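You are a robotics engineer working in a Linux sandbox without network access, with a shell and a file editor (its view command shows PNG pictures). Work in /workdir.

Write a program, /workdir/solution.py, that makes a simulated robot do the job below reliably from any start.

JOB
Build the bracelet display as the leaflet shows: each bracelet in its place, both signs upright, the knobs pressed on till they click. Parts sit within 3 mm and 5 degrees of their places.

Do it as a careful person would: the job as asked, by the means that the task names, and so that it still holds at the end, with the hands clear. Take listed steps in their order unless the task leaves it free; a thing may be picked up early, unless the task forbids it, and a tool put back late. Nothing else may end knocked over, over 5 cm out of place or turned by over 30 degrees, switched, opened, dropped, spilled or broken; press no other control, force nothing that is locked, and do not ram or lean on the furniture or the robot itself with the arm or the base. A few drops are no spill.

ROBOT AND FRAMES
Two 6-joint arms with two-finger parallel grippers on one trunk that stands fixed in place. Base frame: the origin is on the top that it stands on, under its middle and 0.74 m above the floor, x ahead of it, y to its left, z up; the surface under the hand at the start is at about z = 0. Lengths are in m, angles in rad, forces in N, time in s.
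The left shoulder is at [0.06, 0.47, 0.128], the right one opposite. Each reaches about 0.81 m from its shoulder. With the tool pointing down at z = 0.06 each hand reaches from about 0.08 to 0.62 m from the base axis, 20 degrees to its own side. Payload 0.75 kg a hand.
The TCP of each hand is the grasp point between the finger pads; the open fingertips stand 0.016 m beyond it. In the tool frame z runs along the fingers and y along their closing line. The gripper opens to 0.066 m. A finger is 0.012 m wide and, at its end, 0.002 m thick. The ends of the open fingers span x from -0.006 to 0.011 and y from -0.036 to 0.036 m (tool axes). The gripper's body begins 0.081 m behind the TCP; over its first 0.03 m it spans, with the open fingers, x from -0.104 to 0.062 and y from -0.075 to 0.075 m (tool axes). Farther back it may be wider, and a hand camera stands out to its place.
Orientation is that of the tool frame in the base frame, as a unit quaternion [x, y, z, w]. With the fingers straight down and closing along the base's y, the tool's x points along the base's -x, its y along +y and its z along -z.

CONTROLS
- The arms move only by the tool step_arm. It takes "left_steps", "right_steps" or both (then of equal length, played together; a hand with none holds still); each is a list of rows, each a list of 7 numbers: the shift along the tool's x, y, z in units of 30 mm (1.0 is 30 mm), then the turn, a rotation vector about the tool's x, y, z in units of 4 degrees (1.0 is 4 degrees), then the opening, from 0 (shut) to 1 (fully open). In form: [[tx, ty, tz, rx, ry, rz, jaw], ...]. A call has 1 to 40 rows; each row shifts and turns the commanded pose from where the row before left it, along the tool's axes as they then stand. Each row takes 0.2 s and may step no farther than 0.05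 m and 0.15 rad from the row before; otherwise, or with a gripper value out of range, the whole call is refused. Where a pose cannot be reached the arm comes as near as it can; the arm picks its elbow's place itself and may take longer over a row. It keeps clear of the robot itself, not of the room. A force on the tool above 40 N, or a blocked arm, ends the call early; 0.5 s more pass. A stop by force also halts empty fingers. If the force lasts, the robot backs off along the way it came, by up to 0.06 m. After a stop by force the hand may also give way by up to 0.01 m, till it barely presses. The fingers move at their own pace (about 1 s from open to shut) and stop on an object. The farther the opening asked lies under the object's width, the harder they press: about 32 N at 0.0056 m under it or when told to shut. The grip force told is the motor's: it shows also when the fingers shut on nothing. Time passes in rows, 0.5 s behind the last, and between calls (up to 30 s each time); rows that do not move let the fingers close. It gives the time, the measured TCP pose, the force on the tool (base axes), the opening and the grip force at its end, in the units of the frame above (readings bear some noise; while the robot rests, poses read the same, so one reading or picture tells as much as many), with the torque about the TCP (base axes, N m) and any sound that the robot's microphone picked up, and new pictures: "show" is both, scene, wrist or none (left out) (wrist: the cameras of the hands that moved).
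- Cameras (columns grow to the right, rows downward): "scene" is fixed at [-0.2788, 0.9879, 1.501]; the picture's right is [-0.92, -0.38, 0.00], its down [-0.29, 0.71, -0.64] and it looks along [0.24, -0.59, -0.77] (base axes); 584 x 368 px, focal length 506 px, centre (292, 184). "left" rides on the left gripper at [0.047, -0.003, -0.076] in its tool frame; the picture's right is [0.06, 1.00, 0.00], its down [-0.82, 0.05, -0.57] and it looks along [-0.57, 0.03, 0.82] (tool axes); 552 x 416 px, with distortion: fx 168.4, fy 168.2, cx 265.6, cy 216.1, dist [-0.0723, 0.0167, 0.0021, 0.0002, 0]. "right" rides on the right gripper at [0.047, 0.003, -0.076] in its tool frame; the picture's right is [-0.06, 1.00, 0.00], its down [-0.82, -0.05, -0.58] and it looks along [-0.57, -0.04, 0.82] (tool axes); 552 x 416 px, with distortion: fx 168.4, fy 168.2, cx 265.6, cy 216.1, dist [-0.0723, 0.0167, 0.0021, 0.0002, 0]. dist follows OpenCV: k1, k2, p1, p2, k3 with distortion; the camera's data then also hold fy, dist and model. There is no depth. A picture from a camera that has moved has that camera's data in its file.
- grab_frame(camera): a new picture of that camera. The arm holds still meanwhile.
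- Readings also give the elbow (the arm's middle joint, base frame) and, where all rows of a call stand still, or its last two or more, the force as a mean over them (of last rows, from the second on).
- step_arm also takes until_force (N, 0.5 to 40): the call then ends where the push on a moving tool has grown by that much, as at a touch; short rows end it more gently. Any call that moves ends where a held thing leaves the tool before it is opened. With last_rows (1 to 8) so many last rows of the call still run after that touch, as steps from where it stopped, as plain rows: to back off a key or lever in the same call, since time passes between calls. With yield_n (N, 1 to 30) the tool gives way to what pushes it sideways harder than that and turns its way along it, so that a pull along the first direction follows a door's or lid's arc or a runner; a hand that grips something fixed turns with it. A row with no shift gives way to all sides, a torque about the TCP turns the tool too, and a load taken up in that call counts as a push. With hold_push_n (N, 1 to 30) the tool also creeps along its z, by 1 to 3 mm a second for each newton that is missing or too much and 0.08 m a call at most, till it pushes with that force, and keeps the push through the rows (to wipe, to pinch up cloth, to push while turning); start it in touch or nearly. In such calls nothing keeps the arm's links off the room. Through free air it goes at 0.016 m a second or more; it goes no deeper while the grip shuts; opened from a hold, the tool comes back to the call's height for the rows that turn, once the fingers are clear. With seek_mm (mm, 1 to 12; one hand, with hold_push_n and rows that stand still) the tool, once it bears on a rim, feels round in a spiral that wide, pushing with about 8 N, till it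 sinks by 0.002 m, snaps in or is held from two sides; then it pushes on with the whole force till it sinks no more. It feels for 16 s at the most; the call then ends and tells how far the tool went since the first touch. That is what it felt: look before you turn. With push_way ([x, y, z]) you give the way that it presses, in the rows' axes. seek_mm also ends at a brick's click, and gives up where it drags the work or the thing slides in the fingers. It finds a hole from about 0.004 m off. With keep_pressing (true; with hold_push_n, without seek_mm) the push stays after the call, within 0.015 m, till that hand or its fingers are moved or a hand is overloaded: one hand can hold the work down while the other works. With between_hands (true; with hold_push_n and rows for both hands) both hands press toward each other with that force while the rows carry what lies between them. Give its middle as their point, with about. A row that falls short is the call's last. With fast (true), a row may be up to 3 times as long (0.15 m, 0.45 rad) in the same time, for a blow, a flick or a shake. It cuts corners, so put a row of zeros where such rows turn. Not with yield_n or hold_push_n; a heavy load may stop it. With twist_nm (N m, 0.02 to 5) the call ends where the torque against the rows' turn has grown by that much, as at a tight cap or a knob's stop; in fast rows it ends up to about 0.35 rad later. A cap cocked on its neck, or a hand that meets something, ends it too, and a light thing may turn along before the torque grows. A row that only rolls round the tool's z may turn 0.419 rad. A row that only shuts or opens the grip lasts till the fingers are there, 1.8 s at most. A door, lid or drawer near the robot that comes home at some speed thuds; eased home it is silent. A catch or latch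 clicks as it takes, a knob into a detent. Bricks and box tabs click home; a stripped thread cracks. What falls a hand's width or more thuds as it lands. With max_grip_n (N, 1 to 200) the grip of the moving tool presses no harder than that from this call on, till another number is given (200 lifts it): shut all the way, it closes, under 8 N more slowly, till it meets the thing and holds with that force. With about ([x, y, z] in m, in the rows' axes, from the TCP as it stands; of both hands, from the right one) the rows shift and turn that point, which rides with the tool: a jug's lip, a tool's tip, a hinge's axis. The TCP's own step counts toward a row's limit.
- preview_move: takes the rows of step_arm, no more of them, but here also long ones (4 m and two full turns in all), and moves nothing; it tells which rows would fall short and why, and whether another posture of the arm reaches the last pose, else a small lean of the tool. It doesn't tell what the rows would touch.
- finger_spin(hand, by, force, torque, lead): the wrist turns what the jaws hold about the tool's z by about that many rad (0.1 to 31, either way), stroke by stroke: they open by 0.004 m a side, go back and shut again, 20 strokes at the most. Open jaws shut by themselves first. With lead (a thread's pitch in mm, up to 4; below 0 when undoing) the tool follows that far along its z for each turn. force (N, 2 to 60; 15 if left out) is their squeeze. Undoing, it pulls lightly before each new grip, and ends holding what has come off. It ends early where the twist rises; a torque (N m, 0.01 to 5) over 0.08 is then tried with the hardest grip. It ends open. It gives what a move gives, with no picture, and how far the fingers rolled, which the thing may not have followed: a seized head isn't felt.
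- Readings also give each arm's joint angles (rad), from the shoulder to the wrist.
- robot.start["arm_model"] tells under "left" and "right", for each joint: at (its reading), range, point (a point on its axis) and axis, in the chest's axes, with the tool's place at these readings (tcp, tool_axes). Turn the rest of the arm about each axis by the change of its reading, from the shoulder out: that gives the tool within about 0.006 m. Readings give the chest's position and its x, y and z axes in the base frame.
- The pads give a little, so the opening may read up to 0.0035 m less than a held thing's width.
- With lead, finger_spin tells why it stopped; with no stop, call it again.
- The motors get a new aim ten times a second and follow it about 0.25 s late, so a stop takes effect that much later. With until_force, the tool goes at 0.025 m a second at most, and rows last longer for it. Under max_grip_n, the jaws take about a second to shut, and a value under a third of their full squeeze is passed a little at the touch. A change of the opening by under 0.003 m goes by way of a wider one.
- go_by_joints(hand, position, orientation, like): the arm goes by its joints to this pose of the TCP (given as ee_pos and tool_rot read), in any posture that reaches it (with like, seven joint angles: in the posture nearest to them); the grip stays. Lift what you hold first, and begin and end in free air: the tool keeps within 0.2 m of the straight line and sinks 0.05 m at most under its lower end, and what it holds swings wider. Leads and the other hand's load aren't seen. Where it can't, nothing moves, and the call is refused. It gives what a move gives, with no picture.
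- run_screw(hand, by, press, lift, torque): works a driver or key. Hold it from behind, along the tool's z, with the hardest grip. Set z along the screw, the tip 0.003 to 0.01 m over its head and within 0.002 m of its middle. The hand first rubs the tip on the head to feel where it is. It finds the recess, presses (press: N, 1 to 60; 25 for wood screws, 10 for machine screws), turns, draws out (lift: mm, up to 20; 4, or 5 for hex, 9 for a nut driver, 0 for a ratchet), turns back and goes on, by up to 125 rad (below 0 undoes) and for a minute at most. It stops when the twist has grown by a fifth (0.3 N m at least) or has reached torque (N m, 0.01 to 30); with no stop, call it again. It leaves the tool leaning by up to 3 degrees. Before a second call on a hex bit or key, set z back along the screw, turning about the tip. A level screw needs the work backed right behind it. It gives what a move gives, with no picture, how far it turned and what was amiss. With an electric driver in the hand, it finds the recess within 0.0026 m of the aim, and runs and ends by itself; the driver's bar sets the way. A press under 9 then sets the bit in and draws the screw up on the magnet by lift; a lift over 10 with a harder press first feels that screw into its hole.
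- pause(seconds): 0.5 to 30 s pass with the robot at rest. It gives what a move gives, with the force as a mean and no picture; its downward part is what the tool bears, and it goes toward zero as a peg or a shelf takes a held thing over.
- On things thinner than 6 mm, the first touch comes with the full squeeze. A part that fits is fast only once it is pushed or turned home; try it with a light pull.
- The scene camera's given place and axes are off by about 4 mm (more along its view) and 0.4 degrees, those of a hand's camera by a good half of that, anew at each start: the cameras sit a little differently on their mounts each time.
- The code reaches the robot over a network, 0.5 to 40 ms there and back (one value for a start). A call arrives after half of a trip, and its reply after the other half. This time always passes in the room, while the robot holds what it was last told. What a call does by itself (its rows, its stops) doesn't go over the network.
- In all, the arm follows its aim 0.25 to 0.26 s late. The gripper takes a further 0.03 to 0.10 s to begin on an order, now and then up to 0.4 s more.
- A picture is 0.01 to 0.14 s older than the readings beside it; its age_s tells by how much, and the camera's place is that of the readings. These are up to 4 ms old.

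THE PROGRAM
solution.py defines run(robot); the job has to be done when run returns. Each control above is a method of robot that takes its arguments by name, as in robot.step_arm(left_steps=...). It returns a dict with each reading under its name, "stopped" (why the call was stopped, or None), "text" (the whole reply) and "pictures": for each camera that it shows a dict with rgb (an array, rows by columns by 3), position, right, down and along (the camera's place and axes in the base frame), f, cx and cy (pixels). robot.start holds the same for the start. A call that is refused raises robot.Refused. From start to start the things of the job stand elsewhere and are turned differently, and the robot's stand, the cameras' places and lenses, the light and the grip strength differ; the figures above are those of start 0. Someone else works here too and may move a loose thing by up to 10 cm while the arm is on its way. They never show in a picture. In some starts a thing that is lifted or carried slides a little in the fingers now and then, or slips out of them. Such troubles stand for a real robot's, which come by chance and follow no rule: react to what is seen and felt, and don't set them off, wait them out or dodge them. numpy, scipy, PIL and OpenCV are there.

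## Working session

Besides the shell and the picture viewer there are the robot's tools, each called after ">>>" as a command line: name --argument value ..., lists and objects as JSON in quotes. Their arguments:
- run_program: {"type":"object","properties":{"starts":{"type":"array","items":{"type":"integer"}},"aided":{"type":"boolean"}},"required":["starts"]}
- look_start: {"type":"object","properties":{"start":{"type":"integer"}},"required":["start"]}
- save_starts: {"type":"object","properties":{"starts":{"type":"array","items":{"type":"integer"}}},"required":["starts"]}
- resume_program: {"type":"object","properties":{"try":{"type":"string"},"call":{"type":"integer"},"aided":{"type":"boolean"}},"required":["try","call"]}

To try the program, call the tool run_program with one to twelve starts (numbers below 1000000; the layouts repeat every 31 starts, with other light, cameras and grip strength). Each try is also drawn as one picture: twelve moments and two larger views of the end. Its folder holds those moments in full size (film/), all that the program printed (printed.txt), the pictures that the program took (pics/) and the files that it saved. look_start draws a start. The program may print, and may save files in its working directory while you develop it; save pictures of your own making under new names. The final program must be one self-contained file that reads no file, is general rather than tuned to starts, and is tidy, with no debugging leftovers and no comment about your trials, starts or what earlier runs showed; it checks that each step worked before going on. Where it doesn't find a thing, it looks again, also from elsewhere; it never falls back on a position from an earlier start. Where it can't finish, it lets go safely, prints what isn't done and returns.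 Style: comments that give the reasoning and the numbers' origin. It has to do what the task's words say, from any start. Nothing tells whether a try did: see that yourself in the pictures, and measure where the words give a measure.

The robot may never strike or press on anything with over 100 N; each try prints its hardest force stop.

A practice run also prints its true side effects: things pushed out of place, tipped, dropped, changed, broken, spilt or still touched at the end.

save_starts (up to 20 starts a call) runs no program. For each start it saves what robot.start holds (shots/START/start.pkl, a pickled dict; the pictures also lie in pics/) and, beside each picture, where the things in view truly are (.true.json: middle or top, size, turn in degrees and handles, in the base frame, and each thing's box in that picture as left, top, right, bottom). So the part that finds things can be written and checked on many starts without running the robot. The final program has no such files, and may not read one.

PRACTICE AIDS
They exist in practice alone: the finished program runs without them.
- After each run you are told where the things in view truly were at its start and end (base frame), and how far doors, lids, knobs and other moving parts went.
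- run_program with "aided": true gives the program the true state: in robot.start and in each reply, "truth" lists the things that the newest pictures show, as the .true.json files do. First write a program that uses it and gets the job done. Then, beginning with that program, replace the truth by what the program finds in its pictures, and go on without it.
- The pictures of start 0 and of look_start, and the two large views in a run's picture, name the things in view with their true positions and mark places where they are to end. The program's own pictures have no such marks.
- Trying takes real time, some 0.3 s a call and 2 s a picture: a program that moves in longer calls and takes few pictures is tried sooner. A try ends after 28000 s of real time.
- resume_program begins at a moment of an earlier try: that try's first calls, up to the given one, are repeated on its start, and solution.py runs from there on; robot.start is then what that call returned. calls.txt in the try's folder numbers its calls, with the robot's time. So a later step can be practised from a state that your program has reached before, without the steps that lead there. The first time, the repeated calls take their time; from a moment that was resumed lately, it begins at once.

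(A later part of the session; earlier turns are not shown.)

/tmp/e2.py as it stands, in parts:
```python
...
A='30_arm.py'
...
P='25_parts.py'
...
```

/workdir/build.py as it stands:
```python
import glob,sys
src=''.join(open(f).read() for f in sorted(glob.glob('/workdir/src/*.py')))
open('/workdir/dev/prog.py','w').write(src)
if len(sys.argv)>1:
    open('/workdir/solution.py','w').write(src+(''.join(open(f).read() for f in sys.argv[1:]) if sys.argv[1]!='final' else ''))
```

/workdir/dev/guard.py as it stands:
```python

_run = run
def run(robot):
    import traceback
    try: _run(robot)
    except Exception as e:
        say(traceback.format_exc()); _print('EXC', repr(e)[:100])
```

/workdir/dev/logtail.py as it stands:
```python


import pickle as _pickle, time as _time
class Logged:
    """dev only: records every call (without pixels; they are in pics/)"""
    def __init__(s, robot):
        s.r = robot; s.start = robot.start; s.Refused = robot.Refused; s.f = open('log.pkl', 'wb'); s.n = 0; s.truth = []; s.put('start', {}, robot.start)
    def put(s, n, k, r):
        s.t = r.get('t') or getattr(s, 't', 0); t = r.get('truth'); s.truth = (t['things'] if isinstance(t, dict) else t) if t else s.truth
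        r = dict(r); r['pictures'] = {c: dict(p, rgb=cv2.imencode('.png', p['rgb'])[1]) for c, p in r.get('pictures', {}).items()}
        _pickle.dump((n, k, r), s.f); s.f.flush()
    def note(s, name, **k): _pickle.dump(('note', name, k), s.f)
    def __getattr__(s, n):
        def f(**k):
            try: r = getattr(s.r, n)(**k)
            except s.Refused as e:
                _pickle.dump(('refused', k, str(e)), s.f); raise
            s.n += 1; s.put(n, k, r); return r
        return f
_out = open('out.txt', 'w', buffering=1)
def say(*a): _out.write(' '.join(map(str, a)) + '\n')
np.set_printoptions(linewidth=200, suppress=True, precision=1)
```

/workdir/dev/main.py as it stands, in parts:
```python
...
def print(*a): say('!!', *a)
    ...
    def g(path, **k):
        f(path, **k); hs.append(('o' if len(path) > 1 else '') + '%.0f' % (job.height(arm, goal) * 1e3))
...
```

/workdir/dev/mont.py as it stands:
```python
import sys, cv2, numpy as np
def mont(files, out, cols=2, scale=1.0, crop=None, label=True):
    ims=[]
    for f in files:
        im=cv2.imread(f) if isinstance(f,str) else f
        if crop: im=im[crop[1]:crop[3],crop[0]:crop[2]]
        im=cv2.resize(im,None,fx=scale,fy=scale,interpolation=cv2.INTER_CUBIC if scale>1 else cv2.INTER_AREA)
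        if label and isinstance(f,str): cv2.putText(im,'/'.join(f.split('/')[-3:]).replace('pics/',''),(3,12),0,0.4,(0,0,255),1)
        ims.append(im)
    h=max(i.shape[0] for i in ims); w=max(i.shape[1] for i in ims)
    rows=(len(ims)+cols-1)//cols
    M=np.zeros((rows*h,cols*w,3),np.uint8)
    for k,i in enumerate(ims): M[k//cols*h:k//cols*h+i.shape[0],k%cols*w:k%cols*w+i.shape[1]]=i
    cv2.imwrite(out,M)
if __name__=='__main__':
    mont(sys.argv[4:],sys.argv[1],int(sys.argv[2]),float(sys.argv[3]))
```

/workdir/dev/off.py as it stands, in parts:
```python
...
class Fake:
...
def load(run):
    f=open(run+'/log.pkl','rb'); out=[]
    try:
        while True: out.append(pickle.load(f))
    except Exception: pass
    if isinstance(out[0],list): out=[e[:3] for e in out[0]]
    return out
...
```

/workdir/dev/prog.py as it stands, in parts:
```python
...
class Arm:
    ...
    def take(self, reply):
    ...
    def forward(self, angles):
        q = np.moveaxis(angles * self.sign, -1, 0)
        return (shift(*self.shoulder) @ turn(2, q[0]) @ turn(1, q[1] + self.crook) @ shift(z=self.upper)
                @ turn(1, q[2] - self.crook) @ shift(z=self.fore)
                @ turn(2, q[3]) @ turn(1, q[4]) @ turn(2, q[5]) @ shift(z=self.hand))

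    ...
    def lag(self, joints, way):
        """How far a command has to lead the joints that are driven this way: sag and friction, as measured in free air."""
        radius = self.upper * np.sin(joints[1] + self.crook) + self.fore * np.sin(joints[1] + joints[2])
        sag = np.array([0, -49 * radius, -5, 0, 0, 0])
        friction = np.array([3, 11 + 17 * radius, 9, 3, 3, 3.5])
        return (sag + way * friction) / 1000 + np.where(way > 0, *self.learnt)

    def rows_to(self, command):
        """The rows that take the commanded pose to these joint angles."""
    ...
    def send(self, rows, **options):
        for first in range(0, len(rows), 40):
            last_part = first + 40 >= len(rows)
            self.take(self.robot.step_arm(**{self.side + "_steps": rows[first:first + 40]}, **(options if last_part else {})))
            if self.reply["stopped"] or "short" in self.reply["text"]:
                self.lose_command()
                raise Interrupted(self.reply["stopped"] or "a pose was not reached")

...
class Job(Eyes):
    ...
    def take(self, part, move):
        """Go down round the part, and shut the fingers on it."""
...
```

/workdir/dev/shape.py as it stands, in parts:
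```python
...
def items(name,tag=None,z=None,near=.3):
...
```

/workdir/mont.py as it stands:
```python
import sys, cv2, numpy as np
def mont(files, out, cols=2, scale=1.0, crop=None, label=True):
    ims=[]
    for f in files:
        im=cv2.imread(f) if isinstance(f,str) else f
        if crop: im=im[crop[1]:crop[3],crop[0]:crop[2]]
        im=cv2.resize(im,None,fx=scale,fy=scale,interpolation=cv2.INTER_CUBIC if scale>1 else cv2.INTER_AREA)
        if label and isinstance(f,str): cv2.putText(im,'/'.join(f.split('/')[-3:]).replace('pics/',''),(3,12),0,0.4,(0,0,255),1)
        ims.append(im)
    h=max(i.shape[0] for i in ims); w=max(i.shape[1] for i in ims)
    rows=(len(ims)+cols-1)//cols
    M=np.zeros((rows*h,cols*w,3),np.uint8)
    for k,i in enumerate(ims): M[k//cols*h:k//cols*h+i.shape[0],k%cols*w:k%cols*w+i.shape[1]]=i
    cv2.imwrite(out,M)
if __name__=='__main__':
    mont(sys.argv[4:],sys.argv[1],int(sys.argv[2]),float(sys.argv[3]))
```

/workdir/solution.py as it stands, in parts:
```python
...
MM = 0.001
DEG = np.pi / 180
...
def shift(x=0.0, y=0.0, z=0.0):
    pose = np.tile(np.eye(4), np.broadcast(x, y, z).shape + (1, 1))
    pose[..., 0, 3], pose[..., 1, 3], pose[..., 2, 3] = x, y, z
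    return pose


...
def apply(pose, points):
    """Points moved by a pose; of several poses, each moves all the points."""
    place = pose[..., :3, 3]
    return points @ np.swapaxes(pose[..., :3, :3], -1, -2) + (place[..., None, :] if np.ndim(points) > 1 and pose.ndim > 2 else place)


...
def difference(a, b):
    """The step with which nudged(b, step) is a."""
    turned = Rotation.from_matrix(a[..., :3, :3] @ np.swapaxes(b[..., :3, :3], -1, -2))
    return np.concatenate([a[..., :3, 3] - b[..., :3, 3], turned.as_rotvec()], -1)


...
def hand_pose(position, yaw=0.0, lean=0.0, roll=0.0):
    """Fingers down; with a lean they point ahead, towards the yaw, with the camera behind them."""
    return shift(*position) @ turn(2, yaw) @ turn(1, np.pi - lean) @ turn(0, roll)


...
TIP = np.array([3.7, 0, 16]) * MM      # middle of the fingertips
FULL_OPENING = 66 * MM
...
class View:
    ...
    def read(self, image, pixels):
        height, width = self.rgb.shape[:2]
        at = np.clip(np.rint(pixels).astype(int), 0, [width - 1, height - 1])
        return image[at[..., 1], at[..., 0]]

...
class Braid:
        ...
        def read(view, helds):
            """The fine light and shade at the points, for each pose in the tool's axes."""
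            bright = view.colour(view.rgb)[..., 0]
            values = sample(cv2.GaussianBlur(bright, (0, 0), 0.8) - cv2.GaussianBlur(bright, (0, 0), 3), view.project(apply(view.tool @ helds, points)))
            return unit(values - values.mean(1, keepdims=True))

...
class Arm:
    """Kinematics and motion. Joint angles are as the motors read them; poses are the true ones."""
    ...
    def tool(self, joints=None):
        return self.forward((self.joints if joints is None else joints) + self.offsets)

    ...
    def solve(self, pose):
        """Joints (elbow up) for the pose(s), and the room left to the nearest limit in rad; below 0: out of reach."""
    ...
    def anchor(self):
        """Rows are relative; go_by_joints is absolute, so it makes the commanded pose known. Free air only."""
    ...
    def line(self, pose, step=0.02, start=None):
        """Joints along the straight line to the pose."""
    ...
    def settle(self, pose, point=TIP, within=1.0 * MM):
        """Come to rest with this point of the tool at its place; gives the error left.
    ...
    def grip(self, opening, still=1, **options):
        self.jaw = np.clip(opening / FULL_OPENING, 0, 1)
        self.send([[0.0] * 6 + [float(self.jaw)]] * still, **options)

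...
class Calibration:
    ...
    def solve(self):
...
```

```bash
cd /workdir; cat > dev/e4.py <<'E'
def settle_new(self, pose, point, within, gain, log):
    goal = self.solve(pose)[0]
    for attempt in range(9):
        rows = (self.way < 0).astype(int), np.arange(6)
        self.learnt[rows] = np.clip(self.learnt[rows] + gain * (self.aim - self.joints), -0.015, 0.015)
        error = apply(self.tool(), point) - apply(pose, point)
        log.append(error * 1e3)
        near = np.hypot(*error[:2]) < 3.5 * MM and abs(error[2]) < 1.5 * MM
        if near and np.hypot(*error[:2]) < within: return
        aim = goal.copy()
        if near:
            aim[:5] = self.joints[:5]
            levers = (apply(self.tool(self.joints + 1e-6 * np.eye(6)[3:5]), point) - apply(self.tool(), point))[:, :2] / 1e-6
            aim[3:5] -= np.linalg.solve(levers.T, error[:2])
        self.follow([aim])
_follow = Arm.follow
def follow(self, path, *a, **k):
    self.aim = path[-1]; _follow(self, path, *a, **k); self.trace.append(self.tool())
Arm.follow = follow
def run(robot):
    rb = Logged(robot); arms = [Arm(rb, 'right'), Arm(rb, 'left')]; rng = np.random.default_rng(1); res = []
    for a in arms: a.trace = []
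    for a in arms:
        a.anchor(); a.follow([a.solve(hand_pose([0.26, 0.45 * np.sign(a.shoulder[1]), 0.26]))[0]])
    for a in arms:
        learnt = {m: np.zeros((2, 6)) for m in 'ABC'}; n = 0
        while n < 7:
            pose = hand_pose([rng.uniform(.28, .42), rng.uniform(-.16, .0), .15], rng.uniform(-1.5, 1.5) - np.sign(a.shoulder[1]) * .9, rng.choice([-12, 0, 12, 24, 24]) * DEG)
            if min(a.solve(pose)[1], a.solve(shift(z=.08) @ pose)[1]) < .03: continue
            n += 1
            for m in rng.permutation(list('ABC')):
                a.learnt = learnt[m]
                a.follow([a.solve(shift(0, .05 * np.sign(a.shoulder[1]), .07) @ pose)[0], a.solve(shift(z=.06) @ pose)[0]])
                a.follow(a.line(shift(z=.0095) @ pose, .006)); a.trace = []
                if m == 'A': a.settle(pose, TIP, .7 * MM)
                else: settle_new(a, pose, TIP, .5 * MM, 1 if m == 'B' else .7, [])
                tr = [(apply(t, TIP) - apply(pose, TIP)) * 1e3 for t in a.trace]; askew = np.linalg.norm(difference(a.tool(), pose)[3:]) / DEG
                a.grip(FULL_OPENING); e1 = (apply(a.tool(), TIP) - apply(pose, TIP)) * 1e3; ed = []
                for z in (-.005, -.01):
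                    p = shift(z=z) @ pose; a.follow([a.solve(p)[0]]); ed.append((apply(a.tool(), TIP) - apply(p, TIP)) * 1e3)
                learnt[m] = a.learnt; res.append((m, a.side, tr, askew, e1, ed))
                _pickle.dump(res, open('res.pkl', 'wb'))
        a.follow([a.solve(shift(z=.08) @ pose)[0], a.solve(hand_pose([0.26, 0.45 * np.sign(a.shoulder[1]), 0.26]))[0]])
E
python3 build.py dev/logtail.py dev/e4.py dev/guard.py; head -3 dev/logtail.py; python3 -c "import ast;ast.parse(open('solution.py').read())"
```

```text
import pickle as _pickle, time as _time
```

>>> run_program --starts '[1,12]' --aided true

```text
start 1: the program ran to its end; ended at 426 s after 411 calls; force stops 0; side effects: none; picture: runs/024_start1/film.png
truly, at the start (base frame, m): display base middle [0.36, -0.08, 0.022], turned -90.0 degrees; display roll middle [0.331, 0.099, 0.049], turned -128.0 degrees; display roll middle [0.395, -0.488, 0.049], turned -115.0 degrees; purple bracelet middle [0.204, -0.208, 0.009], turned 177.0 degrees; teal bracelet middle [0.152, 0.125, 0.009], turned 76.0 degrees; pink bracelet middle [0.312, -0.274, 0.009], turned 80.0 degrees; yellow bracelet middle [0.363, 0.237, 0.009], turned -69.0 degrees; white bracelet middle [0.464, 0.107, 0.009], turned -1.0 degrees; grey bracelet middle [0.262, -0.474, 0.009], turned -71.0 degrees; top bar middle [0.162, -0.035, 0.02], turned 94.0 degrees; header sign middle [0.197, -0.332, 0.035], turned -113.0 degrees; price sign middle [0.142, -0.309, 0.03], turned -113.0 degrees; brass knob middle [0.522, 0.17, 0.011], turned 114.0 degrees; brass knob middle [0.468, 0.033, 0.011], turned 40.0 degrees; hand crank middle [0.404, 0.32, 0.031], turned -180.0 degrees; bar rest middle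 [0.196, -0.089, 0.006], turned -66.0 degrees
truly, at the end (base frame, m): display base middle [0.36, -0.08, 0.022], turned -90.0 degrees; display roll middle [0.331, 0.099, 0.049], turned -128.0 degrees; display roll middle [0.395, -0.488, 0.049], turned -115.0 degrees; purple bracelet middle [0.204, -0.208, 0.009], turned 177.0 degrees; teal bracelet middle [0.152, 0.125, 0.009], turned 76.0 degrees; pink bracelet middle [0.312, -0.274, 0.009], turned 80.0 degrees; yellow bracelet middle [0.363, 0.237, 0.009], turned -69.0 degrees; white bracelet middle [0.464, 0.107, 0.009], turned -1.0 degrees; grey bracelet middle [0.262, -0.474, 0.009], turned -71.0 degrees; top bar middle [0.162, -0.035, 0.02], turned 94.0 degrees; header sign middle [0.197, -0.332, 0.035], turned -113.0 degrees; price sign middle [0.142, -0.309, 0.03], turned -113.0 degrees; brass knob middle [0.522, 0.17, 0.011], turned 114.0 degrees; brass knob middle [0.468, 0.033, 0.011], turned 40.0 degrees; cover plate middle [0.26, 0.397, 0.013], turned -90.0 degrees; cord hook middle [0.39, 0.425, 0.029], turned -90.0 degrees

start 12: the program ran to its end; ended at 446 s after 426 calls; force stops 0; side effects: none; picture: runs/024_start12/film.png
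truly, at the start (base frame, m): display base middle [0.378, -0.14, 0.022], turned -175.0 degrees; display roll middle [0.073, -0.117, 0.049], turned -176.0 degrees; display roll middle [0.197, -0.459, 0.049], turned 99.0 degrees; purple bracelet middle [0.096, -0.336, 0.009], turned -167.0 degrees; teal bracelet middle [0.261, 0.015, 0.009], turned -107.0 degrees; pink bracelet middle [0.373, -0.289, 0.009], turned -48.0 degrees; yellow bracelet middle [0.448, 0.002, 0.009], turned 70.0 degrees; white bracelet middle [0.512, 0.114, 0.009], turned 97.0 degrees; grey bracelet middle [0.378, -0.48, 0.009], turned -19.0 degrees; top bar middle [0.12, 0.081, 0.01], turned -12.0 degrees; header sign middle [0.261, -0.359, 0.035], turned -96.0 degrees; price sign middle [0.201, -0.353, 0.03], turned -96.0 degrees; brass knob middle [0.336, 0.071, 0.011], turned 74.0 degrees; brass knob middle [0.334, 0.005, 0.011], turned -162.0 degrees; hand crank middle [0.404, 0.22, 0.031], turned -180.0 degrees; cord hook middle [0.39, 0.275, 0.029], turned -90.0 degrees
truly, at the end (base frame, m): display base middle [0.378, -0.14, 0.022], turned -175.0 degrees; display roll middle [0.073, -0.117, 0.049], turned -176.0 degrees; display roll middle [0.197, -0.459, 0.049], turned 99.0 degrees; purple bracelet middle [0.096, -0.336, 0.009], turned -167.0 degrees; teal bracelet middle [0.261, 0.015, 0.009], turned -107.0 degrees; pink bracelet middle [0.373, -0.289, 0.009], turned -48.0 degrees; yellow bracelet middle [0.448, 0.002, 0.009], turned 70.0 degrees; white bracelet middle [0.512, 0.114, 0.009], turned 97.0 degrees; grey bracelet middle [0.378, -0.48, 0.009], turned -19.0 degrees; top bar middle [0.12, 0.081, 0.01], turned -12.0 degrees; header sign middle [0.261, -0.359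, 0.035], turned -96.0 degrees; price sign middle [0.201, -0.353, 0.03], turned -96.0 degrees; brass knob middle [0.336, 0.071, 0.011], turned 74.0 degrees; brass knob middle [0.334, 0.005, 0.011], turned -162.0 degrees; sign holder middle [0.231, -0.356, 0.01], turned -96.0 degrees; twister base middle [0.315, 0.54, 0.029], turned -90.0 degrees
```

```bash
cd /workdir; cat > dev/t60.py <<'E'
from off import *
R=[r for run in sys.argv[1:] for r in pickle.load(open(run+'/res.pkl','rb'))]
for m in sorted({r[0] for r in R}):
    rs=[r for r in R if r[0]==m]; h=lambda e:np.hypot(e[0],e[1]); P=lambda x:np.percentile(x,[50,90,100])
    print(m,len(rs),'iters',P([len(r[2]) for r in rs]),'xy',P([h(r[2][-1]) for r in rs]),'z',P([abs(r[2][-1][2]) for r in rs]),'minz',P([-min(e[2] for e in r[2]) for r in rs]),'askew',P([r[3] for r in rs]))
    print('   hold',P([h(r[4]) for r in rs]),'down5',P([h(r[5][0]) for r in rs]),'down10',P([h(r[5][1]) for r in rs]),'z10',P([abs(r[5][1][2]) for r in rs]))
for r in [r for r in R if r[0]=='B'][:28:3]: print(' '.join(str(e.round(1)) for e in r[2][:6]),'|',r[4].round(1),r[5][0].round(1),r[5][1].round(1))
E
python3 dev/t60.py runs/024*
```

```text
A 28 iters [3. 8. 8.] xy [0.55 1.54 1.85] z [1.02 1.6  2.62] minz [1.49 2.58 3.13] askew [0.28 0.46 0.68]
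   hold [0.58 1.3  2.39] down5 [0.87 1.75 3.61] down10 [1.2  1.69 2.25] z10 [0.81 1.9  5.26]
B 28 iters [5. 9. 9.] xy [0.41 1.16 2.35] z [0.49 1.6  3.31] minz [2.79 4.92 5.93] askew [0.27 0.55 1.11]
   hold [0.55 1.3  2.36] down5 [0.96 2.08 3.06] down10 [1.28 1.71 3.85] z10 [1.74 4.35 6.55]
C 28 iters [4.5 9.  9. ] xy [0.35 1.31 3.4 ] z [0.96 1.49 3.14] minz [1.64 3.36 4.92] askew [0.34 0.65 1.23]
   hold [0.35 1.3  3.55] down5 [0.91 1.65 4.19] down10 [0.79 1.88 2.55] z10 [1.31 3.09 3.87]
[-0.3  0.1 -0.1] | [-0.6  0.  -1.8] [ 1.7 -1.4 -1.2] [ 1.  -1.  -0.2]
[-0.1  0.4  0.5] | [-0.1  0.5 -0.2] [ 0.9  0.2 -0.1] [ 1.5  0.1 -0.6]
[-0.1 -0.3  0.1] | [-0.8  0.4 -0.6] [-0.7  0.1  0.1] [-0.8 -1.  -0.8]
[ 0.7 -0.4 -5.9] [ 1.  -0.   1.6] [ 1.6 -1.8  3.7] [-0.1 -0.7 -1.3] [-0.9  0.5 -3.5] [-0.6  1.4  1. ] | [-2.1  1.  -2.5] [ 0.2  1.3 -0.8] [-0.9  0.8 -0. ]
[-1.7 -1.3 -0.4] [ 1.1  1.  -3.8] [ 0.9 -1.4  5.4] [-0.3 -0.7  0.8] [1.3 0.9 0.8] [-0.1 -0.1  1.6] | [-1.5  0.1  0. ] [-2.   0.4 -1.6] [-1.8  0.6 -0.1]
[-0.6  1.   0.5] [ 0.3 -0.6 -1.4] [-0.3 -1.2 -2.6] [ 0.  -0.1 -0.5] | [0.2 0.3 0.2] [-0.8  0.2  1.1] [-1.3  0.4  2.7]
[ 0.5 -0.  -0. ] [ 0.4 -0.4 -1. ] [-1.6  0.4 -3.9] [-1.6  0.   0.3] [-1.3 -0.1  0.6] [ 0.6 -0.3  1.9] | [ 0.1 -2.4 -1.4] [1.  1.3 2.1] [0.1 1.5 2. ]
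[-0.6 -0.6  0.7] [0.4 0.  0.3] | [ 0.5  0.2 -0. ] [ 2.   0.8 -0.6] [-0.1 -0.2 -0.3]
[-1.6 -0.4 -0.7] [ 0.4  0.4 -0.8] [-1.6 -0.3 -1.6] [-0.9 -1.5 -1.5] [ 0.7 -0.4 -1.3] [ 0.8 -0.3 -1.4] | [ 0.3  1.  -1.1] [ 0.3 -0.6  2.4] [-0.  -0.2  3. ]
[-0.1  0.2  1.5] [-0.7 -0.1 -0.6] [-0.4 -0.6 -1.1] [-1.4  0.6 -4.9] [-1.5  2.2 -5.6] [ 2.   0.9 -0.5] | [0.3 0.7 0.1] [ 0.4 -0.3  3.1] [ 0.4 -1.2  3.7]
```

```bash
cd /workdir; cat > dev/t61.py <<'E'
from off import *
def series(run):
    log=load(run); rb=Fake(log[0][2]); A={s:Arm(rb,s) for s in('right','left')}; P={}; out={s:[] for s in A}; t0=0
    for n,k,r in log[1:]:
        if n=='go_by_joints':
            a=A[k['hand']]; P[a.side]=a.forward(np.delete(k['like'],2)); a.take(r); t0=r['t']
        elif n=='step_arm':
            s='right' if 'right_steps' in k else 'left'; a=A[s]; old=a.solve(P[s])[0]; q0=a.joints.copy()
            for row in k[s+'_steps']:
                M=shift(*np.array(row[:3])*.03); M[:3,:3]=Rotation.from_rotvec(np.array(row[3:6])*4*DEG).as_matrix(); P[s]=P[s]@M
            a.take(r); sag=(a.lag(a.joints,np.ones(6))+a.lag(a.joints,-np.ones(6)))/2
            out[s].append(dict(n=len(k[s+'_steps']),dt=r['t']-t0,old=old-q0-sag,new=a.solve(P[s])[0]-q0-sag,dq=a.joints-q0,fr=a.lag(a.joints,np.ones(6))-sag)); t0=r['t']
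    return out
if __name__=='__main__':
  for run in sys.argv[1:]:
    for s,L in series(run).items():
        L=[e for e in L if e['n']==1]; g=lambda k:np.array([e[k] for e in L])*1e3; old,new,dq,fr=g('old'),g('new'),g('dq'),g('fr')
        print(run,s,len(L),'dt',np.median([e['dt'] for e in L]))
        for j in range(5):
            def model(p):
                sag,f,rate,lagt=p; q=np.zeros(len(L))
                for t in np.arange(0,.72,.02):
                    u=old[:,j]+(new[:,j]-old[:,j])*np.clip((t-.15)/.2,0,1)-q-sag; F=f*fr[:,j]; c=np.clip(u,-F,F)
                    q=q+.02*rate*c+(u-c)*(1-np.exp(-.02/lagt))
                return q-dq[:,j]
            r=least_squares(model,[0,1,.3,.08],loss='soft_l1',bounds=([-20,.1,0,.01],[20,4,20,1]))
            print('  j%d'%j,'sag %.1f fric %.2f (%.1f) rate %.2f/s tau %.2f'%(r.x[0],r.x[1],r.x[1]*fr[:,j].mean(),r.x[2],r.x[3]),'res %.2f'%r.fun.std(),'of %.2f'%dq[:,j].std())
E
python3 dev/t61.py runs/024*
```

```text
runs/024_start1 right 144 dt 0.7000000000000028
  j0 sag 0.9 fric 1.43 (4.3) rate 0.25/s tau 0.03 res 1.12 of 1.96
  j1 sag -4.8 fric 1.14 (20.6) rate 0.05/s tau 0.42 res 2.24 of 4.01
  j2 sag 1.5 fric 0.87 (7.8) rate 0.18/s tau 0.23 res 4.68 of 9.99
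  j3 sag 0.6 fric 1.71 (5.1) rate 0.47/s tau 0.17 res 2.56 of 4.40
  j4 sag -4.4 fric 1.41 (4.2) rate 0.16/s tau 0.12 res 3.83 of 11.44
runs/024_start1 left 177 dt 0.6999999999999886
  j0 sag -0.6 fric 1.78 (5.3) rate 0.21/s tau 0.26 res 1.18 of 1.57
  j1 sag -1.8 fric 1.45 (28.2) rate 0.10/s tau 0.04 res 2.32 of 3.36
  j2 sag -4.1 fric 1.46 (13.1) rate 0.13/s tau 0.16 res 5.86 of 12.37
  j3 sag -1.2 fric 1.49 (4.5) rate 0.26/s tau 0.01 res 2.65 of 4.96
  j4 sag 0.1 fric 1.48 (4.4) rate 0.10/s tau 0.21 res 4.48 of 11.78
runs/024_start12 right 148 dt 0.7000000000000028
  j0 sag 2.8 fric 1.12 (3.4) rate 0.20/s tau 0.27 res 1.44 of 2.08
  j1 sag -2.1 fric 1.13 (20.4) rate 0.10/s tau 0.30 res 2.27 of 3.91
  j2 sag -0.8 fric 0.97 (8.7) rate 0.20/s tau 0.11 res 3.90 of 9.83
  j3 sag -1.2 fric 1.84 (5.5) rate 0.49/s tau 0.14 res 2.95 of 5.52
  j4 sag 0.7 fric 2.52 (7.5) rate 0.43/s tau 0.01 res 3.78 of 11.49
runs/024_start12 left 188 dt 0.700000000000017
  j0 sag -1.3 fric 1.01 (3.0) rate 0.26/s tau 0.99 res 1.16 of 1.54
  j1 sag -4.3 fric 1.20 (23.3) rate 0.04/s tau 0.25 res 1.81 of 2.99
  j2 sag -1.1 fric 0.95 (8.5) rate 0.14/s tau 0.19 res 5.19 of 11.54
  j3 sag 1.6 fric 1.48 (4.4) rate 0.01/s tau 0.07 res 2.89 of 5.10
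  j4 sag -1.3 fric 1.70 (5.1) rate 0.13/s tau 0.15 res 4.35 of 12.00
```

```bash
cd /workdir; cat > dev/t62.py <<'E'
from t61 import *
L=series(sys.argv[1])[sys.argv[2]]
for e in L[int(sys.argv[3]):int(sys.argv[4])]:
    print('%2d'%e['n'],' | '.join('%6.1f>%6.1f: %5.1f'%(e['old'][j]*1e3,e['new'][j]*1e3,e['dq'][j]*1e3) for j in (0,1,2,4)) if e['n']==1 else '')
E
python3 dev/t62.py runs/024_start1 right 40 84
```

```text
 1    3.4>   4.1:   2.2 |   19.4>  22.6:   6.9 |    9.1>  13.3:   4.4 |  -14.3> -22.4: -11.0
 1    2.0>   2.0:   0.6 |   15.6>  15.6:  -0.3 |    8.9>   8.9:   0.9 |  -11.4> -11.4:  -1.3
 1    1.4>  -4.6:  -7.0 |   16.0>  20.8:   7.6 |    7.9>  18.9:   8.8 |  -10.1> -24.6: -14.9
 1    2.3>   8.3:   1.6 |   13.2>  18.2:   4.1 |   10.1>  20.8:  14.2 |   -9.7> -24.2: -18.3
 5 
 9 
 1    4.6>   6.2:   5.3 |   17.6>  31.3:  14.9 |    9.0>  31.7:  20.8 |  -10.7> -37.8: -26.9
 1    0.9>   1.8:   0.6 |   16.4>  16.1:   2.3 |   10.8>  10.1:   3.1 |  -10.9>  -9.6:  -3.6
 1    1.2>   1.2:  -0.1 |   13.8>  13.8:   0.2 |    7.0>   7.0:   0.4 |   -6.0>  -6.0:  -0.2
 1    1.3>  -6.5:  -3.9 |   13.5>  17.7:  -0.0 |    6.7>  17.8:  15.3 |   -5.8> -18.1: -17.0
 1   -2.7>  -2.7:  -1.7 |   17.7>  22.8:   5.3 |    2.6>  13.3:   6.7 |   -1.2> -15.7: -11.6
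13 
 9 
 1    3.9>   3.9:   0.8 |  -18.9>  20.9:   6.7 |    6.8>  35.4:  17.8 |   -4.1> -34.6: -24.6
 1    3.2>   3.3:   1.5 |   14.2> -23.7:  -0.5 |   17.6>  24.5:   4.4 |  -10.0> -10.6:  -3.4
 1    1.8>   1.0:   0.8 |  -23.2> -25.9:   0.3 |   20.0>  24.2:   0.2 |   -7.2>   3.6:   9.1
 1    0.3>  -5.1:  -1.8 |  -26.2> -29.1:  -0.7 |   24.0>  28.1:   6.7 |   -5.5> -14.9:  -3.8
 1   -3.3>  -3.5:  -1.8 |  -28.4> -30.9:  -1.0 |   21.4>  21.4:   2.6 |  -11.1> -12.9:  -2.6
 1   -1.7>  -0.8:  -3.5 |  -29.9> -31.8:  -4.9 |   18.8>  -9.6: -11.3 |  -10.3> -10.5:  -2.3
 1    2.7>   6.1:   0.3 |  -26.8>  18.0:   8.1 |    1.6>  28.5:   8.4 |   -8.2>  -0.8:   1.4
 1    5.7>   8.5:   5.8 |    9.9> -33.8:  -1.7 |   20.1>  20.2:  -0.2 |   -2.2>  -1.9:   6.6
 1    2.7>   2.7:  -0.1 |  -32.1> -32.1:  -0.6 |   20.4>  20.4:   0.1 |   -8.5>  -8.5:   0.5
 1    2.8>   2.8:   0.3 |  -31.5> -30.1:  -0.7 |   20.3>  34.7:   8.7 |   -9.0> -31.3: -14.0
 1    2.5>   2.5:   1.4 |  -29.4> -27.7:   0.5 |   26.0>  40.0:  14.3 |  -17.3> -32.9: -15.3
 5 
 9 
 1    1.6>   1.7:   0.2 |  -24.9> -26.9:  -1.3 |   11.2>  42.1:  26.5 |   -8.7> -40.2: -25.8
 1    1.6>   1.5:  -0.1 |  -25.6> -25.0:  -0.4 |   15.6>  14.0:   1.7 |  -14.3> -12.6:  -1.5
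 1    1.7>   1.6:   0.9 |  -24.6> -24.7:  -2.8 |   12.3>  12.8:   7.5 |  -11.1> -12.0: -11.9
 1    0.7>   1.0:  -0.7 |  -21.9> -22.7:  -1.0 |    5.3>   7.6:   0.9 |   -0.0>   4.8:   4.1
 1    1.7>   1.5:   0.0 |  -21.8> -22.0:  -0.5 |    6.6>   6.9:   0.4 |    0.6>  -5.4:   0.5
 1    1.5>   1.5:  -0.0 |  -21.6> -21.7:  -0.9 |    6.5>   6.6:  -4.3 |   -5.9>  -8.0:   6.7
 1    1.5>   1.5:  -0.3 |  -20.8> -21.1:   0.9 |   11.0>   9.7:   0.4 |  -14.7> -16.7: -11.7
 1    1.8>   1.7:   0.9 |  -21.9> -21.7:  -1.6 |    9.3>   9.4:   1.6 |   -4.9>   7.4:   8.9
 1    0.8>   1.1:  -0.2 |  -20.1> -20.5:   0.4 |    7.8>   8.3:  -0.8 |   -1.5> -11.1:  -0.5
 1    1.2>   1.2:  -0.0 |  -20.9> -20.9:  -0.1 |    9.1>   9.1:  -0.1 |  -10.7> -10.7:   0.2
 1    1.2>   0.6:  -0.4 |  -20.7>  21.2:   7.0 |    9.3>  20.9:   1.9 |  -10.8> -23.5:  -9.2
 1    1.0>   1.0:  -0.1 |   14.2>  15.9:   1.1 |   19.0>  32.9:  17.9 |  -14.3> -30.0: -17.5
 5 
 9 
 1   -0.5>   0.4:  -0.2 |  -29.4> -37.5: -10.4 |   24.0>  68.4:  50.7 |  -17.3> -56.8: -46.9
 1    0.6>   0.6:   0.2 |  -27.1> -27.1:  -1.1 |   17.7>  17.7:   3.1 |   -9.9>  -9.4:  -1.9
 1    0.5>   0.5:  -0.6 |  -26.0> -26.0:  -0.5 |   14.6>  14.6:  -0.2 |   -7.6>  -8.6:   0.5
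 1    1.0>   1.0:  -0.0 |  -25.5> -25.5:  -0.2 |   14.8>  14.8:  -0.3 |   -9.1>  -9.1:   0.3
```

```bash
cd /workdir; cat > dev/t63.py <<'E'
from off import *
log=load(sys.argv[1]); a=Arm(Fake(log[0][2]),'right'); i=0
for n,k,r in log[1:]:
    if n=='step_arm' and 'right_steps' in k:
        a.take(r)
        if int(sys.argv[2])<=i<int(sys.argv[3]): print(i,np.array(k['right_steps'][0][:6])*[30,30,30,70,70,70],(np.delete(r['right_joint angles'],2)*1e3).astype(int),(a.joints*1e3).round(1),np.array(r['right_ee_pos'])*1e3,r['right_tool_rot'],r['t'])
        i+=1
E
python3 dev/t63.py runs/024_start1 65 76
```

```text
65 [  2.3   -0.18  -7.47  -4.34 -32.22  -2.12] [ 826  471 1136    3 1539   63] [ 826.   470.3 1137.3    3.5 1537.7   63.3] [ 390.3 -110.7  157.7] [-0.372, 0.928, 0.001, -0.002] 76.8
66 [ 0.43 -0.46  8.26  2.24 -2.74  1.41] [ 826  469 1164    3 1513   63] [ 826.2  469.  1163.8    3.5 1511.8   63.4] [ 389.9 -111.   150.4] [-0.372, 0.928, 0.001, -0.002] 77.5
67 [-0.05 -0.47 -0.14  2.38  0.67  1.48] [ 826  469 1166    3 1511   63] [ 826.1  468.6 1165.4    3.5 1510.4   63.3] [ 389.9 -111.1  150.1] [-0.372, 0.928, 0.001, -0.002] 78.2
68 [-0.08 -0.42  0.1   2.03 -0.59  1.6 ] [ 826  466 1173   -3 1499   68] [ 827.   465.9 1173.    -4.  1498.4   69. ] [ 391.1 -111.3  149.2] [-0.37, 0.929, -0.001, 0.003] 78.9
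69 [  1.63   2.13   0.28 -10.12   6.95 -12.18] [ 826  464 1175    5 1503   61] [ 826.2  464.9 1173.9    4.8 1502.5   63. ] [ 389.4 -111.1  149.4] [-0.372, 0.928, 0.002, -0.001] 79.6
70 [-1.24 -1.61 -0.06  7.48 -6.55 10.  ] [ 826  464 1175    3 1504   61] [ 826.3  464.4 1174.3    4.4 1503.    63. ] [ 389.3 -111.3  149.5] [-0.372, 0.928, 0.002, -0.001] 80.3
71 [-0.44 -0.59 -0.03  2.98 -2.36  1.65] [ 826  464 1169   -2 1511   68] [ 826.3  463.5 1170.    -1.8 1509.7   68.3] [ 389.9 -112.5  151.2] [-0.37, 0.929, -0.001, 0.0] 81.0
72 [-0.56  1.65 -0.52 -8.28 -3.01 -9.69] [ 826  464 1171    0 1499   63] [ 826.   464.4 1170.4    0.2 1498.    63.4] [ 391.3 -110.6  150.7] [-0.372, 0.928, 0.002, 0.004] 81.7
73 [ 2.49 -0.1   0.14  0.35 12.74  8.64] [ 826  464 1171    2 1508   63] [ 826.8  462.8 1171.9    2.  1506.9   64. ] [ 389.2 -111.7  151. ] [-0.372, 0.928, 0.001, 0.0] 82.4
74 [ -1.92  -1.47  -0.1    7.97 -10.26   0.33] [ 826  463 1171    2 1506   63] [ 826.7  463.1 1171.1    2.  1506.4   63.9] [ 389.5 -111.5  151.1] [-0.372, 0.928, 0.001, 0.0] 83.1
75 [0. 0. 0. 0. 0. 0.] [ 826  463 1171    2 1506   63] [ 826.7  463.  1171.     2.  1506.6   63.9] [ 389.5 -111.5  151.2] [-0.372, 0.928, 0.001, 0.0] 83.8
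```

```bash
cd /workdir; cat > dev/e5.py <<'E'
def run(robot):
    rb = Logged(robot); a = Arm(rb, 'right'); a.anchor()
    pose = hand_pose([.39, -.11, .15], .76, 0)
    a.follow([a.solve(shift(z=.05) @ pose)[0]]); a.follow(a.line(pose, .006), still=3)
    for j, step, n in ((4, 1e-3, 22), (4, -1e-3, 22), (3, -1e-3, 18), (0, 1e-3, 14), (2, -2e-3, 20), (1, -3e-3, 22)):
        q0 = a.joints.copy(); out = []
        for i in range(n):
            a.send(a.rows_to(a.command + step * np.eye(6)[j])); out.append((a.joints - q0) * 1e3)
        out = np.array(out); say('joint', j, step)
        for k in range(6):
            if k == j or np.ptp(out[:, k]) > 2: say('  j%d' % k, ' '.join('%.0f' % v for v in out[:, k]))
E
python3 build.py dev/logtail.py dev/e5.py dev/guard.py
```

```text
(no output)
```

>>> run_program --starts '[1]' --aided true

```text
start 1: the program ran to its end; ended at 89 s after 121 calls; force stops 0; side effects: none; picture: runs/025_start1/film.png
truly, at the start (base frame, m): display base middle [0.36, -0.08, 0.022], turned -90.0 degrees; display roll middle [0.331, 0.099, 0.049], turned -128.0 degrees; display roll middle [0.395, -0.488, 0.049], turned -115.0 degrees; purple bracelet middle [0.204, -0.208, 0.009], turned 177.0 degrees; teal bracelet middle [0.152, 0.125, 0.009], turned 76.0 degrees; pink bracelet middle [0.312, -0.274, 0.009], turned 80.0 degrees; yellow bracelet middle [0.363, 0.237, 0.009], turned -69.0 degrees; white bracelet middle [0.464, 0.107, 0.009], turned -1.0 degrees; grey bracelet middle [0.262, -0.474, 0.009], turned -71.0 degrees; top bar middle [0.162, -0.035, 0.02], turned 94.0 degrees; header sign middle [0.197, -0.332, 0.035], turned -113.0 degrees; price sign middle [0.142, -0.309, 0.03], turned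 -113.0 degrees; brass knob middle [0.522, 0.17, 0.011], turned 114.0 degrees; brass knob middle [0.468, 0.033, 0.011], turned 40.0 degrees; hand crank middle [0.404, 0.32, 0.031], turned -180.0 degrees; bar rest middle [0.196, -0.089, 0.006], turned -66.0 degrees
truly, at the end (base frame, m): display base middle [0.36, -0.08, 0.022], turned -90.0 degrees; display roll middle [0.331, 0.099, 0.049], turned -128.0 degrees; display roll middle [0.395, -0.488, 0.049], turned -115.0 degrees; purple bracelet middle [0.204, -0.208, 0.009], turned 177.0 degrees; teal bracelet middle [0.152, 0.125, 0.009], turned 76.0 degrees; pink bracelet middle [0.312, -0.274, 0.009], turned 80.0 degrees; yellow bracelet middle [0.363, 0.237, 0.009], turned -69.0 degrees; white bracelet middle [0.464, 0.107, 0.009], turned -1.0 degrees; top bar middle [0.162, -0.035, 0.02], turned 94.0 degrees; header sign middle [0.197, -0.332, 0.035], turned -113.0 degrees; price sign middle [0.142, -0.309, 0.03], turned -113.0 degrees; brass knob middle [0.522, 0.17, 0.011], turned 114.0 degrees; brass knob middle [0.468, 0.033, 0.011], turned 40.0 degrees; leaflet middle [0.625, -0.083, 0.133], turned -92.0 degrees; bar rest middle [0.196, -0.089, 0.006], turned -66.0 degrees; hand crank middle [0.404, 0.32, 0.031], turned -180.0 degrees
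```

```bash
cd /workdir; cat runs/025_start1/out.txt
```

```text
joint 4 0.001
  j0 -0 -0 -0 -1 -1 -0 0 -0 -0 -1 -1 -1 -1 -1 -1 -2 -2 -2 -2 -3 -2 -2
  j1 0 0 1 2 1 2 2 2 2 4 5 4 5 5 5 6 6 6 6 6 5 5
  j2 0 1 0 0 1 1 2 3 2 -0 -1 -0 -0 0 0 0 1 1 1 1 2 3
  j3 0 -0 1 1 1 -0 -2 -2 -2 -1 -1 -1 -1 -1 -1 -1 -1 -1 -0 -0 -0 -0
  j4 -0 -1 0 -0 -1 1 -0 -1 0 16 16 16 16 16 16 15 14 14 15 15 15 15
  j5 0 -0 -0 -1 -1 -0 0 0 -0 -1 -1 -1 -1 -1 -1 -2 -2 -2 -0 -0 0 0
joint 4 -0.001
  j2 -1 -0 0 -0 -0 -1 -1 -1 -0 -1 -0 -0 -0 -1 -0 0 1 1 1 1 1 1
  j4 2 1 1 1 2 3 2 3 -5 -4 -4 -4 -4 -3 -8 -9 -9 -8 -8 -9 -13 -13
  j5 0 0 0 -0 -0 -0 -0 -0 -2 -2 -2 -2 -2 -2 -2 -2 -2 -2 -2 -2 -1 -1
joint 3 -0.001
  j2 -1 -0 -1 -2 -1 -1 -2 -1 1 2 1 1 0 -1 -1 -1 -1 -2
  j3 0 0 -0 0 -1 0 0 -11 -11 -11 -11 -11 -15 -17 -17 -17 -17 -17
  j4 -0 -0 -0 0 -1 -0 -0 -2 -5 -7 -7 -6 -6 -5 -5 -5 -5 -4
  j5 0 0 -0 0 0 -0 -0 -1 -1 -1 -1 -1 -2 -2 -2 -2 -2 -2
joint 0 0.001
  j0 0 0 0 0 2 4 7 8 8 10 11 11 12 13
  j2 -0 -0 -0 0 1 1 1 -0 -1 -1 -1 -1 -2 -2
  j3 0 0 -0 -0 0 -5 -5 -5 -6 -6 -6 -6 -3 -3
  j4 -0 -0 -0 -0 -0 0 1 3 3 4 4 4 5 3
  j5 0 0 0 0 3 3 3 4 2 2 3 4 -0 0
joint 2 -0.002
  j0 -0 0 1 1 1 1 1 1 1 1 1 2 2 1 1 2 2 1 1 1
  j2 0 0 0 -4 -5 -5 -5 -10 -11 -10 -11 -19 -20 -19 -19 -23 -25 -27 -30 -37
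  j3 -0 -0 -0 -0 1 1 2 1 1 2 0 0 0 1 0 -1 2 3 3 3
  j4 -1 0 0 5 3 4 3 3 3 -6 -1 5 6 -6 -1 0 2 2 2 6
  j5 0 0 1 1 1 1 0 1 1 -1 -0 -0 -0 -0 -0 0 -0 -1 -1 0
joint 1 -0.003
  j1 0 -0 -0 -0 -1 0 -1 -0 -1 -2 -2 -3 -10 -13 -15 -21 -22 -22 -25 -25 -33 -33
  j2 4 1 1 1 1 -0 1 -1 -0 -1 -5 -5 -5 -4 -4 -4 -3 -3 -3 -4 -4 -5
  j3 1 -1 -1 -1 -2 1 1 -1 -1 -2 -1 -0 -3 -3 -3 -3 -3 -3 -4 -4 -5 -5
  j4 -11 -3 -4 -4 -4 -8 -7 -6 -7 -4 -1 -1 -6 -6 -5 -3 -4 -2 -3 -2 -0 1
  j5 -2 0 0 0 -1 -2 -2 -2 -2 -2 -2 -2 -1 -1 -1 -1 1 -1 -1 -1 -1 -1
```

```bash
cd /workdir; python3 - <<'E'
s=open('dev/e4.py').read()
i=s.index('_follow = Arm.follow')
s='''def settle_new(self, pose, point, within, back, log):
    goal = self.solve(pose)[0]
    for attempt in range(12):
        rows = (self.way < 0).astype(int), np.arange(6)
        self.learnt[rows] = np.clip(self.learnt[rows] + 0.5 * np.abs(self.way) * (self.aim - self.joints), -0.015, 0.015)
        error = apply(self.tool(), point) - apply(pose, point)
        near = np.hypot(*error[:2]) < 3 * MM and abs(error[2]) < 1.5 * MM
        if near and np.hypot(*error[:2]) < within: return
        aim = goal.copy()
        if near:
            aim[:5] = self.joints[:5]
            levers = (apply(self.tool(self.joints + 1e-6 * np.eye(6)[3:5]), point) - apply(self.tool(), point))[:, :2] / 1e-6
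            aim[3:5] -= np.linalg.solve(levers.T, error[:2])
            need = np.abs(aim - self.joints) > 0.0015
            self.way = np.where(need, self.way, 0)
            if back:
                self.follow([aim - back * need * [0, 0, 0, 1, 1, 0], aim]); continue
        self.follow([aim])
def lag(self, joints, way):
    radius = self.upper * np.sin(joints[1] + self.crook) + self.fore * np.sin(joints[1] + joints[2])
    sag = np.array([0, -49 * radius, -5, 0, 0, 0])
    friction = np.array([3, 11 + 17 * radius, 9, 3, 3, 3.5])
    return (sag + way * friction) / 1000 + (self.learnt * [1 + way, 1 - way]).sum(0) / 2
Arm.lag = lag
'''+s[i:]
s=s.replace("settle_new(a, pose, TIP, .5 * MM, 1 if m == 'B' else .7, [])","settle_new(a, pose, TIP, .5 * MM, 0 if m == 'B' else .01, [])")
open('dev/e4.py','w').write(s)
E
python3 build.py dev/logtail.py dev/e4.py dev/guard.py
```

```text
(no output)
```

>>> run_program --starts '[1,12]' --aided true

```text
start 1: the program ran to its end; ended at 417 s after 392 calls; force stops 0; side effects: none; picture: runs/026_start1/film.png
truly, at the start (base frame, m): display base middle [0.36, -0.08, 0.022], turned -90.0 degrees; display roll middle [0.331, 0.099, 0.049], turned -128.0 degrees; display roll middle [0.395, -0.488, 0.049], turned -115.0 degrees; purple bracelet middle [0.204, -0.208, 0.009], turned 177.0 degrees; teal bracelet middle [0.152, 0.125, 0.009], turned 76.0 degrees; pink bracelet middle [0.312, -0.274, 0.009], turned 80.0 degrees; yellow bracelet middle [0.363, 0.237, 0.009], turned -69.0 degrees; white bracelet middle [0.464, 0.107, 0.009], turned -1.0 degrees; grey bracelet middle [0.262, -0.474, 0.009], turned -71.0 degrees; top bar middle [0.162, -0.035, 0.02], turned 94.0 degrees; header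 sign middle [0.197, -0.332, 0.035], turned -113.0 degrees; price sign middle [0.142, -0.309, 0.03], turned -113.0 degrees; brass knob middle [0.522, 0.17, 0.011], turned 114.0 degrees; brass knob middle [0.468, 0.033, 0.011], turned 40.0 degrees; hand crank middle [0.404, 0.32, 0.031], turned -180.0 degrees; bar rest middle [0.196, -0.089, 0.006], turned -66.0 degrees
truly, at the end (base frame, m): display base middle [0.36, -0.08, 0.022], turned -90.0 degrees; display roll middle [0.331, 0.099, 0.049], turned -128.0 degrees; display roll middle [0.395, -0.488, 0.049], turned -115.0 degrees; purple bracelet middle [0.204, -0.208, 0.009], turned 177.0 degrees; teal bracelet middle [0.152, 0.125, 0.009], turned 76.0 degrees; pink bracelet middle [0.312, -0.274, 0.009], turned 80.0 degrees; yellow bracelet middle [0.363, 0.237, 0.009], turned -69.0 degrees; white bracelet middle [0.464, 0.107, 0.009], turned -1.0 degrees; grey bracelet middle [0.262, -0.474, 0.009], turned -71.0 degrees; top bar middle [0.162, -0.035, 0.02], turned 94.0 degrees; header sign middle [0.197, -0.332, 0.035], turned -113.0 degrees; price sign middle [0.142, -0.309, 0.03], turned -113.0 degrees; brass knob middle [0.522, 0.17, 0.011], turned 114.0 degrees; brass knob middle [0.468, 0.033, 0.011], turned 40.0 degrees; cover plate middle [0.26, 0.397, 0.013], turned -90.0 degrees; cord hook middle [0.39, 0.425, 0.029], turned -90.0 degrees

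start 12: the program ran to its end; ended at 440 s after 406 calls; force stops 0; side effects: none; picture: runs/026_start12/film.png
truly, at the start (base frame, m): display base middle [0.378, -0.14, 0.022], turned -175.0 degrees; display roll middle [0.073, -0.117, 0.049], turned -176.0 degrees; display roll middle [0.197, -0.459, 0.049], turned 99.0 degrees; purple bracelet middle [0.096, -0.336, 0.009], turned -167.0 degrees; teal bracelet middle [0.261, 0.015, 0.009], turned -107.0 degrees; pink bracelet middle [0.373, -0.289, 0.009], turned -48.0 degrees; yellow bracelet middle [0.448, 0.002, 0.009], turned 70.0 degrees; white bracelet middle [0.512, 0.114, 0.009], turned 97.0 degrees; grey bracelet middle [0.378, -0.48, 0.009], turned -19.0 degrees; top bar middle [0.12, 0.081, 0.01], turned -12.0 degrees; header sign middle [0.261, -0.359, 0.035], turned -96.0 degrees; price sign middle [0.201, -0.353, 0.03], turned -96.0 degrees; brass knob middle [0.336, 0.071, 0.011], turned 74.0 degrees; brass knob middle [0.334, 0.005, 0.011], turned -162.0 degrees; hand crank middle [0.404, 0.22, 0.031], turned -180.0 degrees; cord hook middle [0.39, 0.275, 0.029], turned -90.0 degrees
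truly, at the end (base frame, m): display base middle [0.378, -0.14, 0.022], turned -175.0 degrees; display roll middle [0.073, -0.117, 0.049], turned -176.0 degrees; display roll middle [0.197, -0.459, 0.049], turned 99.0 degrees; purple bracelet middle [0.096, -0.336, 0.009], turned -167.0 degrees; teal bracelet middle [0.261, 0.015, 0.009], turned -107.0 degrees; pink bracelet middle [0.373, -0.289, 0.009], turned -48.0 degrees; yellow bracelet middle [0.448, 0.002, 0.009], turned 70.0 degrees; white bracelet middle [0.512, 0.114, 0.009], turned 97.0 degrees; grey bracelet middle [0.378, -0.48, 0.009], turned -19.0 degrees; top bar middle [0.12, 0.081, 0.01], turned -12.0 degrees; header sign middle [0.261, -0.359, 0.035], turned -96.0 degrees; price sign middle [0.201, -0.353, 0.03], turned -96.0 degrees; brass knob middle [0.336, 0.071, 0.011], turned 74.0 degrees; brass knob middle [0.334, 0.005, 0.011], turned -162.0 degrees; sign holder middle [0.231, -0.356, 0.01], turned -96.0 degrees; twister base middle [0.315, 0.54, 0.029], turned -90.0 degrees
```

```bash
cd /workdir; sed -i "s/r\[0\]=='B'\]\[:28:3\]/r[0]=='C'][:28:4]/" dev/t60.py; python3 dev/t60.py runs/026*
```

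```text
A 28 iters [4.5 8.  8. ] xy [0.5  1.4  1.97] z [0.66 1.2  1.31] minz [1.65 3.11 4.09] askew [0.2  0.35 0.44]
   hold [0.6  1.74 2.12] down5 [1.07 1.81 2.65] down10 [1.01 1.71 2.2 ] z10 [0.68 2.1  3.24]
B 28 iters [3. 7. 8.] xy [0.39 0.48 0.5 ] z [0.54 1.1  1.37] minz [0.73 2.37 4.9 ] askew [0.29 0.6  1.12]
   hold [0.39 0.63 0.89] down5 [1.11 2.2  2.86] down10 [1.14 2.33 2.59] z10 [0.53 3.06 5.61]
C 28 iters [ 3.5 11.  12. ] xy [0.35 0.47 1.29] z [0.63 1.35 1.56] minz [0.97 2.66 3.25] askew [0.34 0.57 0.7 ]
   hold [0.4  1.06 1.27] down5 [0.94 1.75 2.13] down10 [1.36 2.07 2.55] z10 [1.08 2.47 2.71]
[ 0.5 -0.5  0.2] [-0.8 -0.5 -0.7] [-0.1 -0.1 -0.5] | [-0.2 -0.2 -0.6] [-1.2 -0.9  1.1] [-1.4 -0.7  1.3]
[-0.5  1.6 -0.4] [-1.6 -2.  -2.4] [-0.  -1.2 -2. ] [1.4 2.8 2.6] [-0.9 -1.2 -1.8] [ 0.6 -1.8  1.4] | [-0.6  0.   0.6] [-0.9 -1.5  0.1] [-1.2 -2.3 -0.7]
[ 0.1 -0.4  0.7] | [ 0.5 -0.4 -0.1] [-0.3  0.9 -1.8] [-0.9  0.7 -1.3]
[ 1.8 -0.1  0.3] [ 0.8 -0.1  1.7] [2.8 0.2 0.5] [ 0.6 -0.6  3. ] [ 0.7  0.6 -1.1] [ 0.5  0.6 -1.5] | [-0.9  0.7 -0.4] [ 0.3 -0.8 -1.7] [ 0.2 -0.5 -1.8]
[ 0.7 -0.4  0.5] [-0.8  0.7 -1.1] [ 0.5 -0.4 -1.3] [ 0.3  1.  -1.2] [ 0.4  1.1 -1.2] [-0.7  0.  -3.2] | [ 0. -0.  0.] [ 0.4 -0.5 -0.9] [ 0.3 -1.3 -2.3]
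[0.1 1.1 0.2] [-1.   0.7 -0.9] [-0.5  0.6 -0.7] [ 0.8 -0.4 -0.7] [-0.1  0.1 -0.5] | [-0.1  0.1 -0.4] [-0.1 -0.2 -1. ] [ 0.8 -0.3 -1.1]
[ 0.3 -1.6  2.4] [ 0.2 -0.8 -0.6] [-0.2 -0.5 -0.7] [-1.  -0.1 -1.2] [ 0.6  0.6 -1.2] [ 0.3  1.3 -1.8] | [-0.1  0.1 -1.3] [-0.6  0.3 -0.2] [0.2 0.1 2.6]
```

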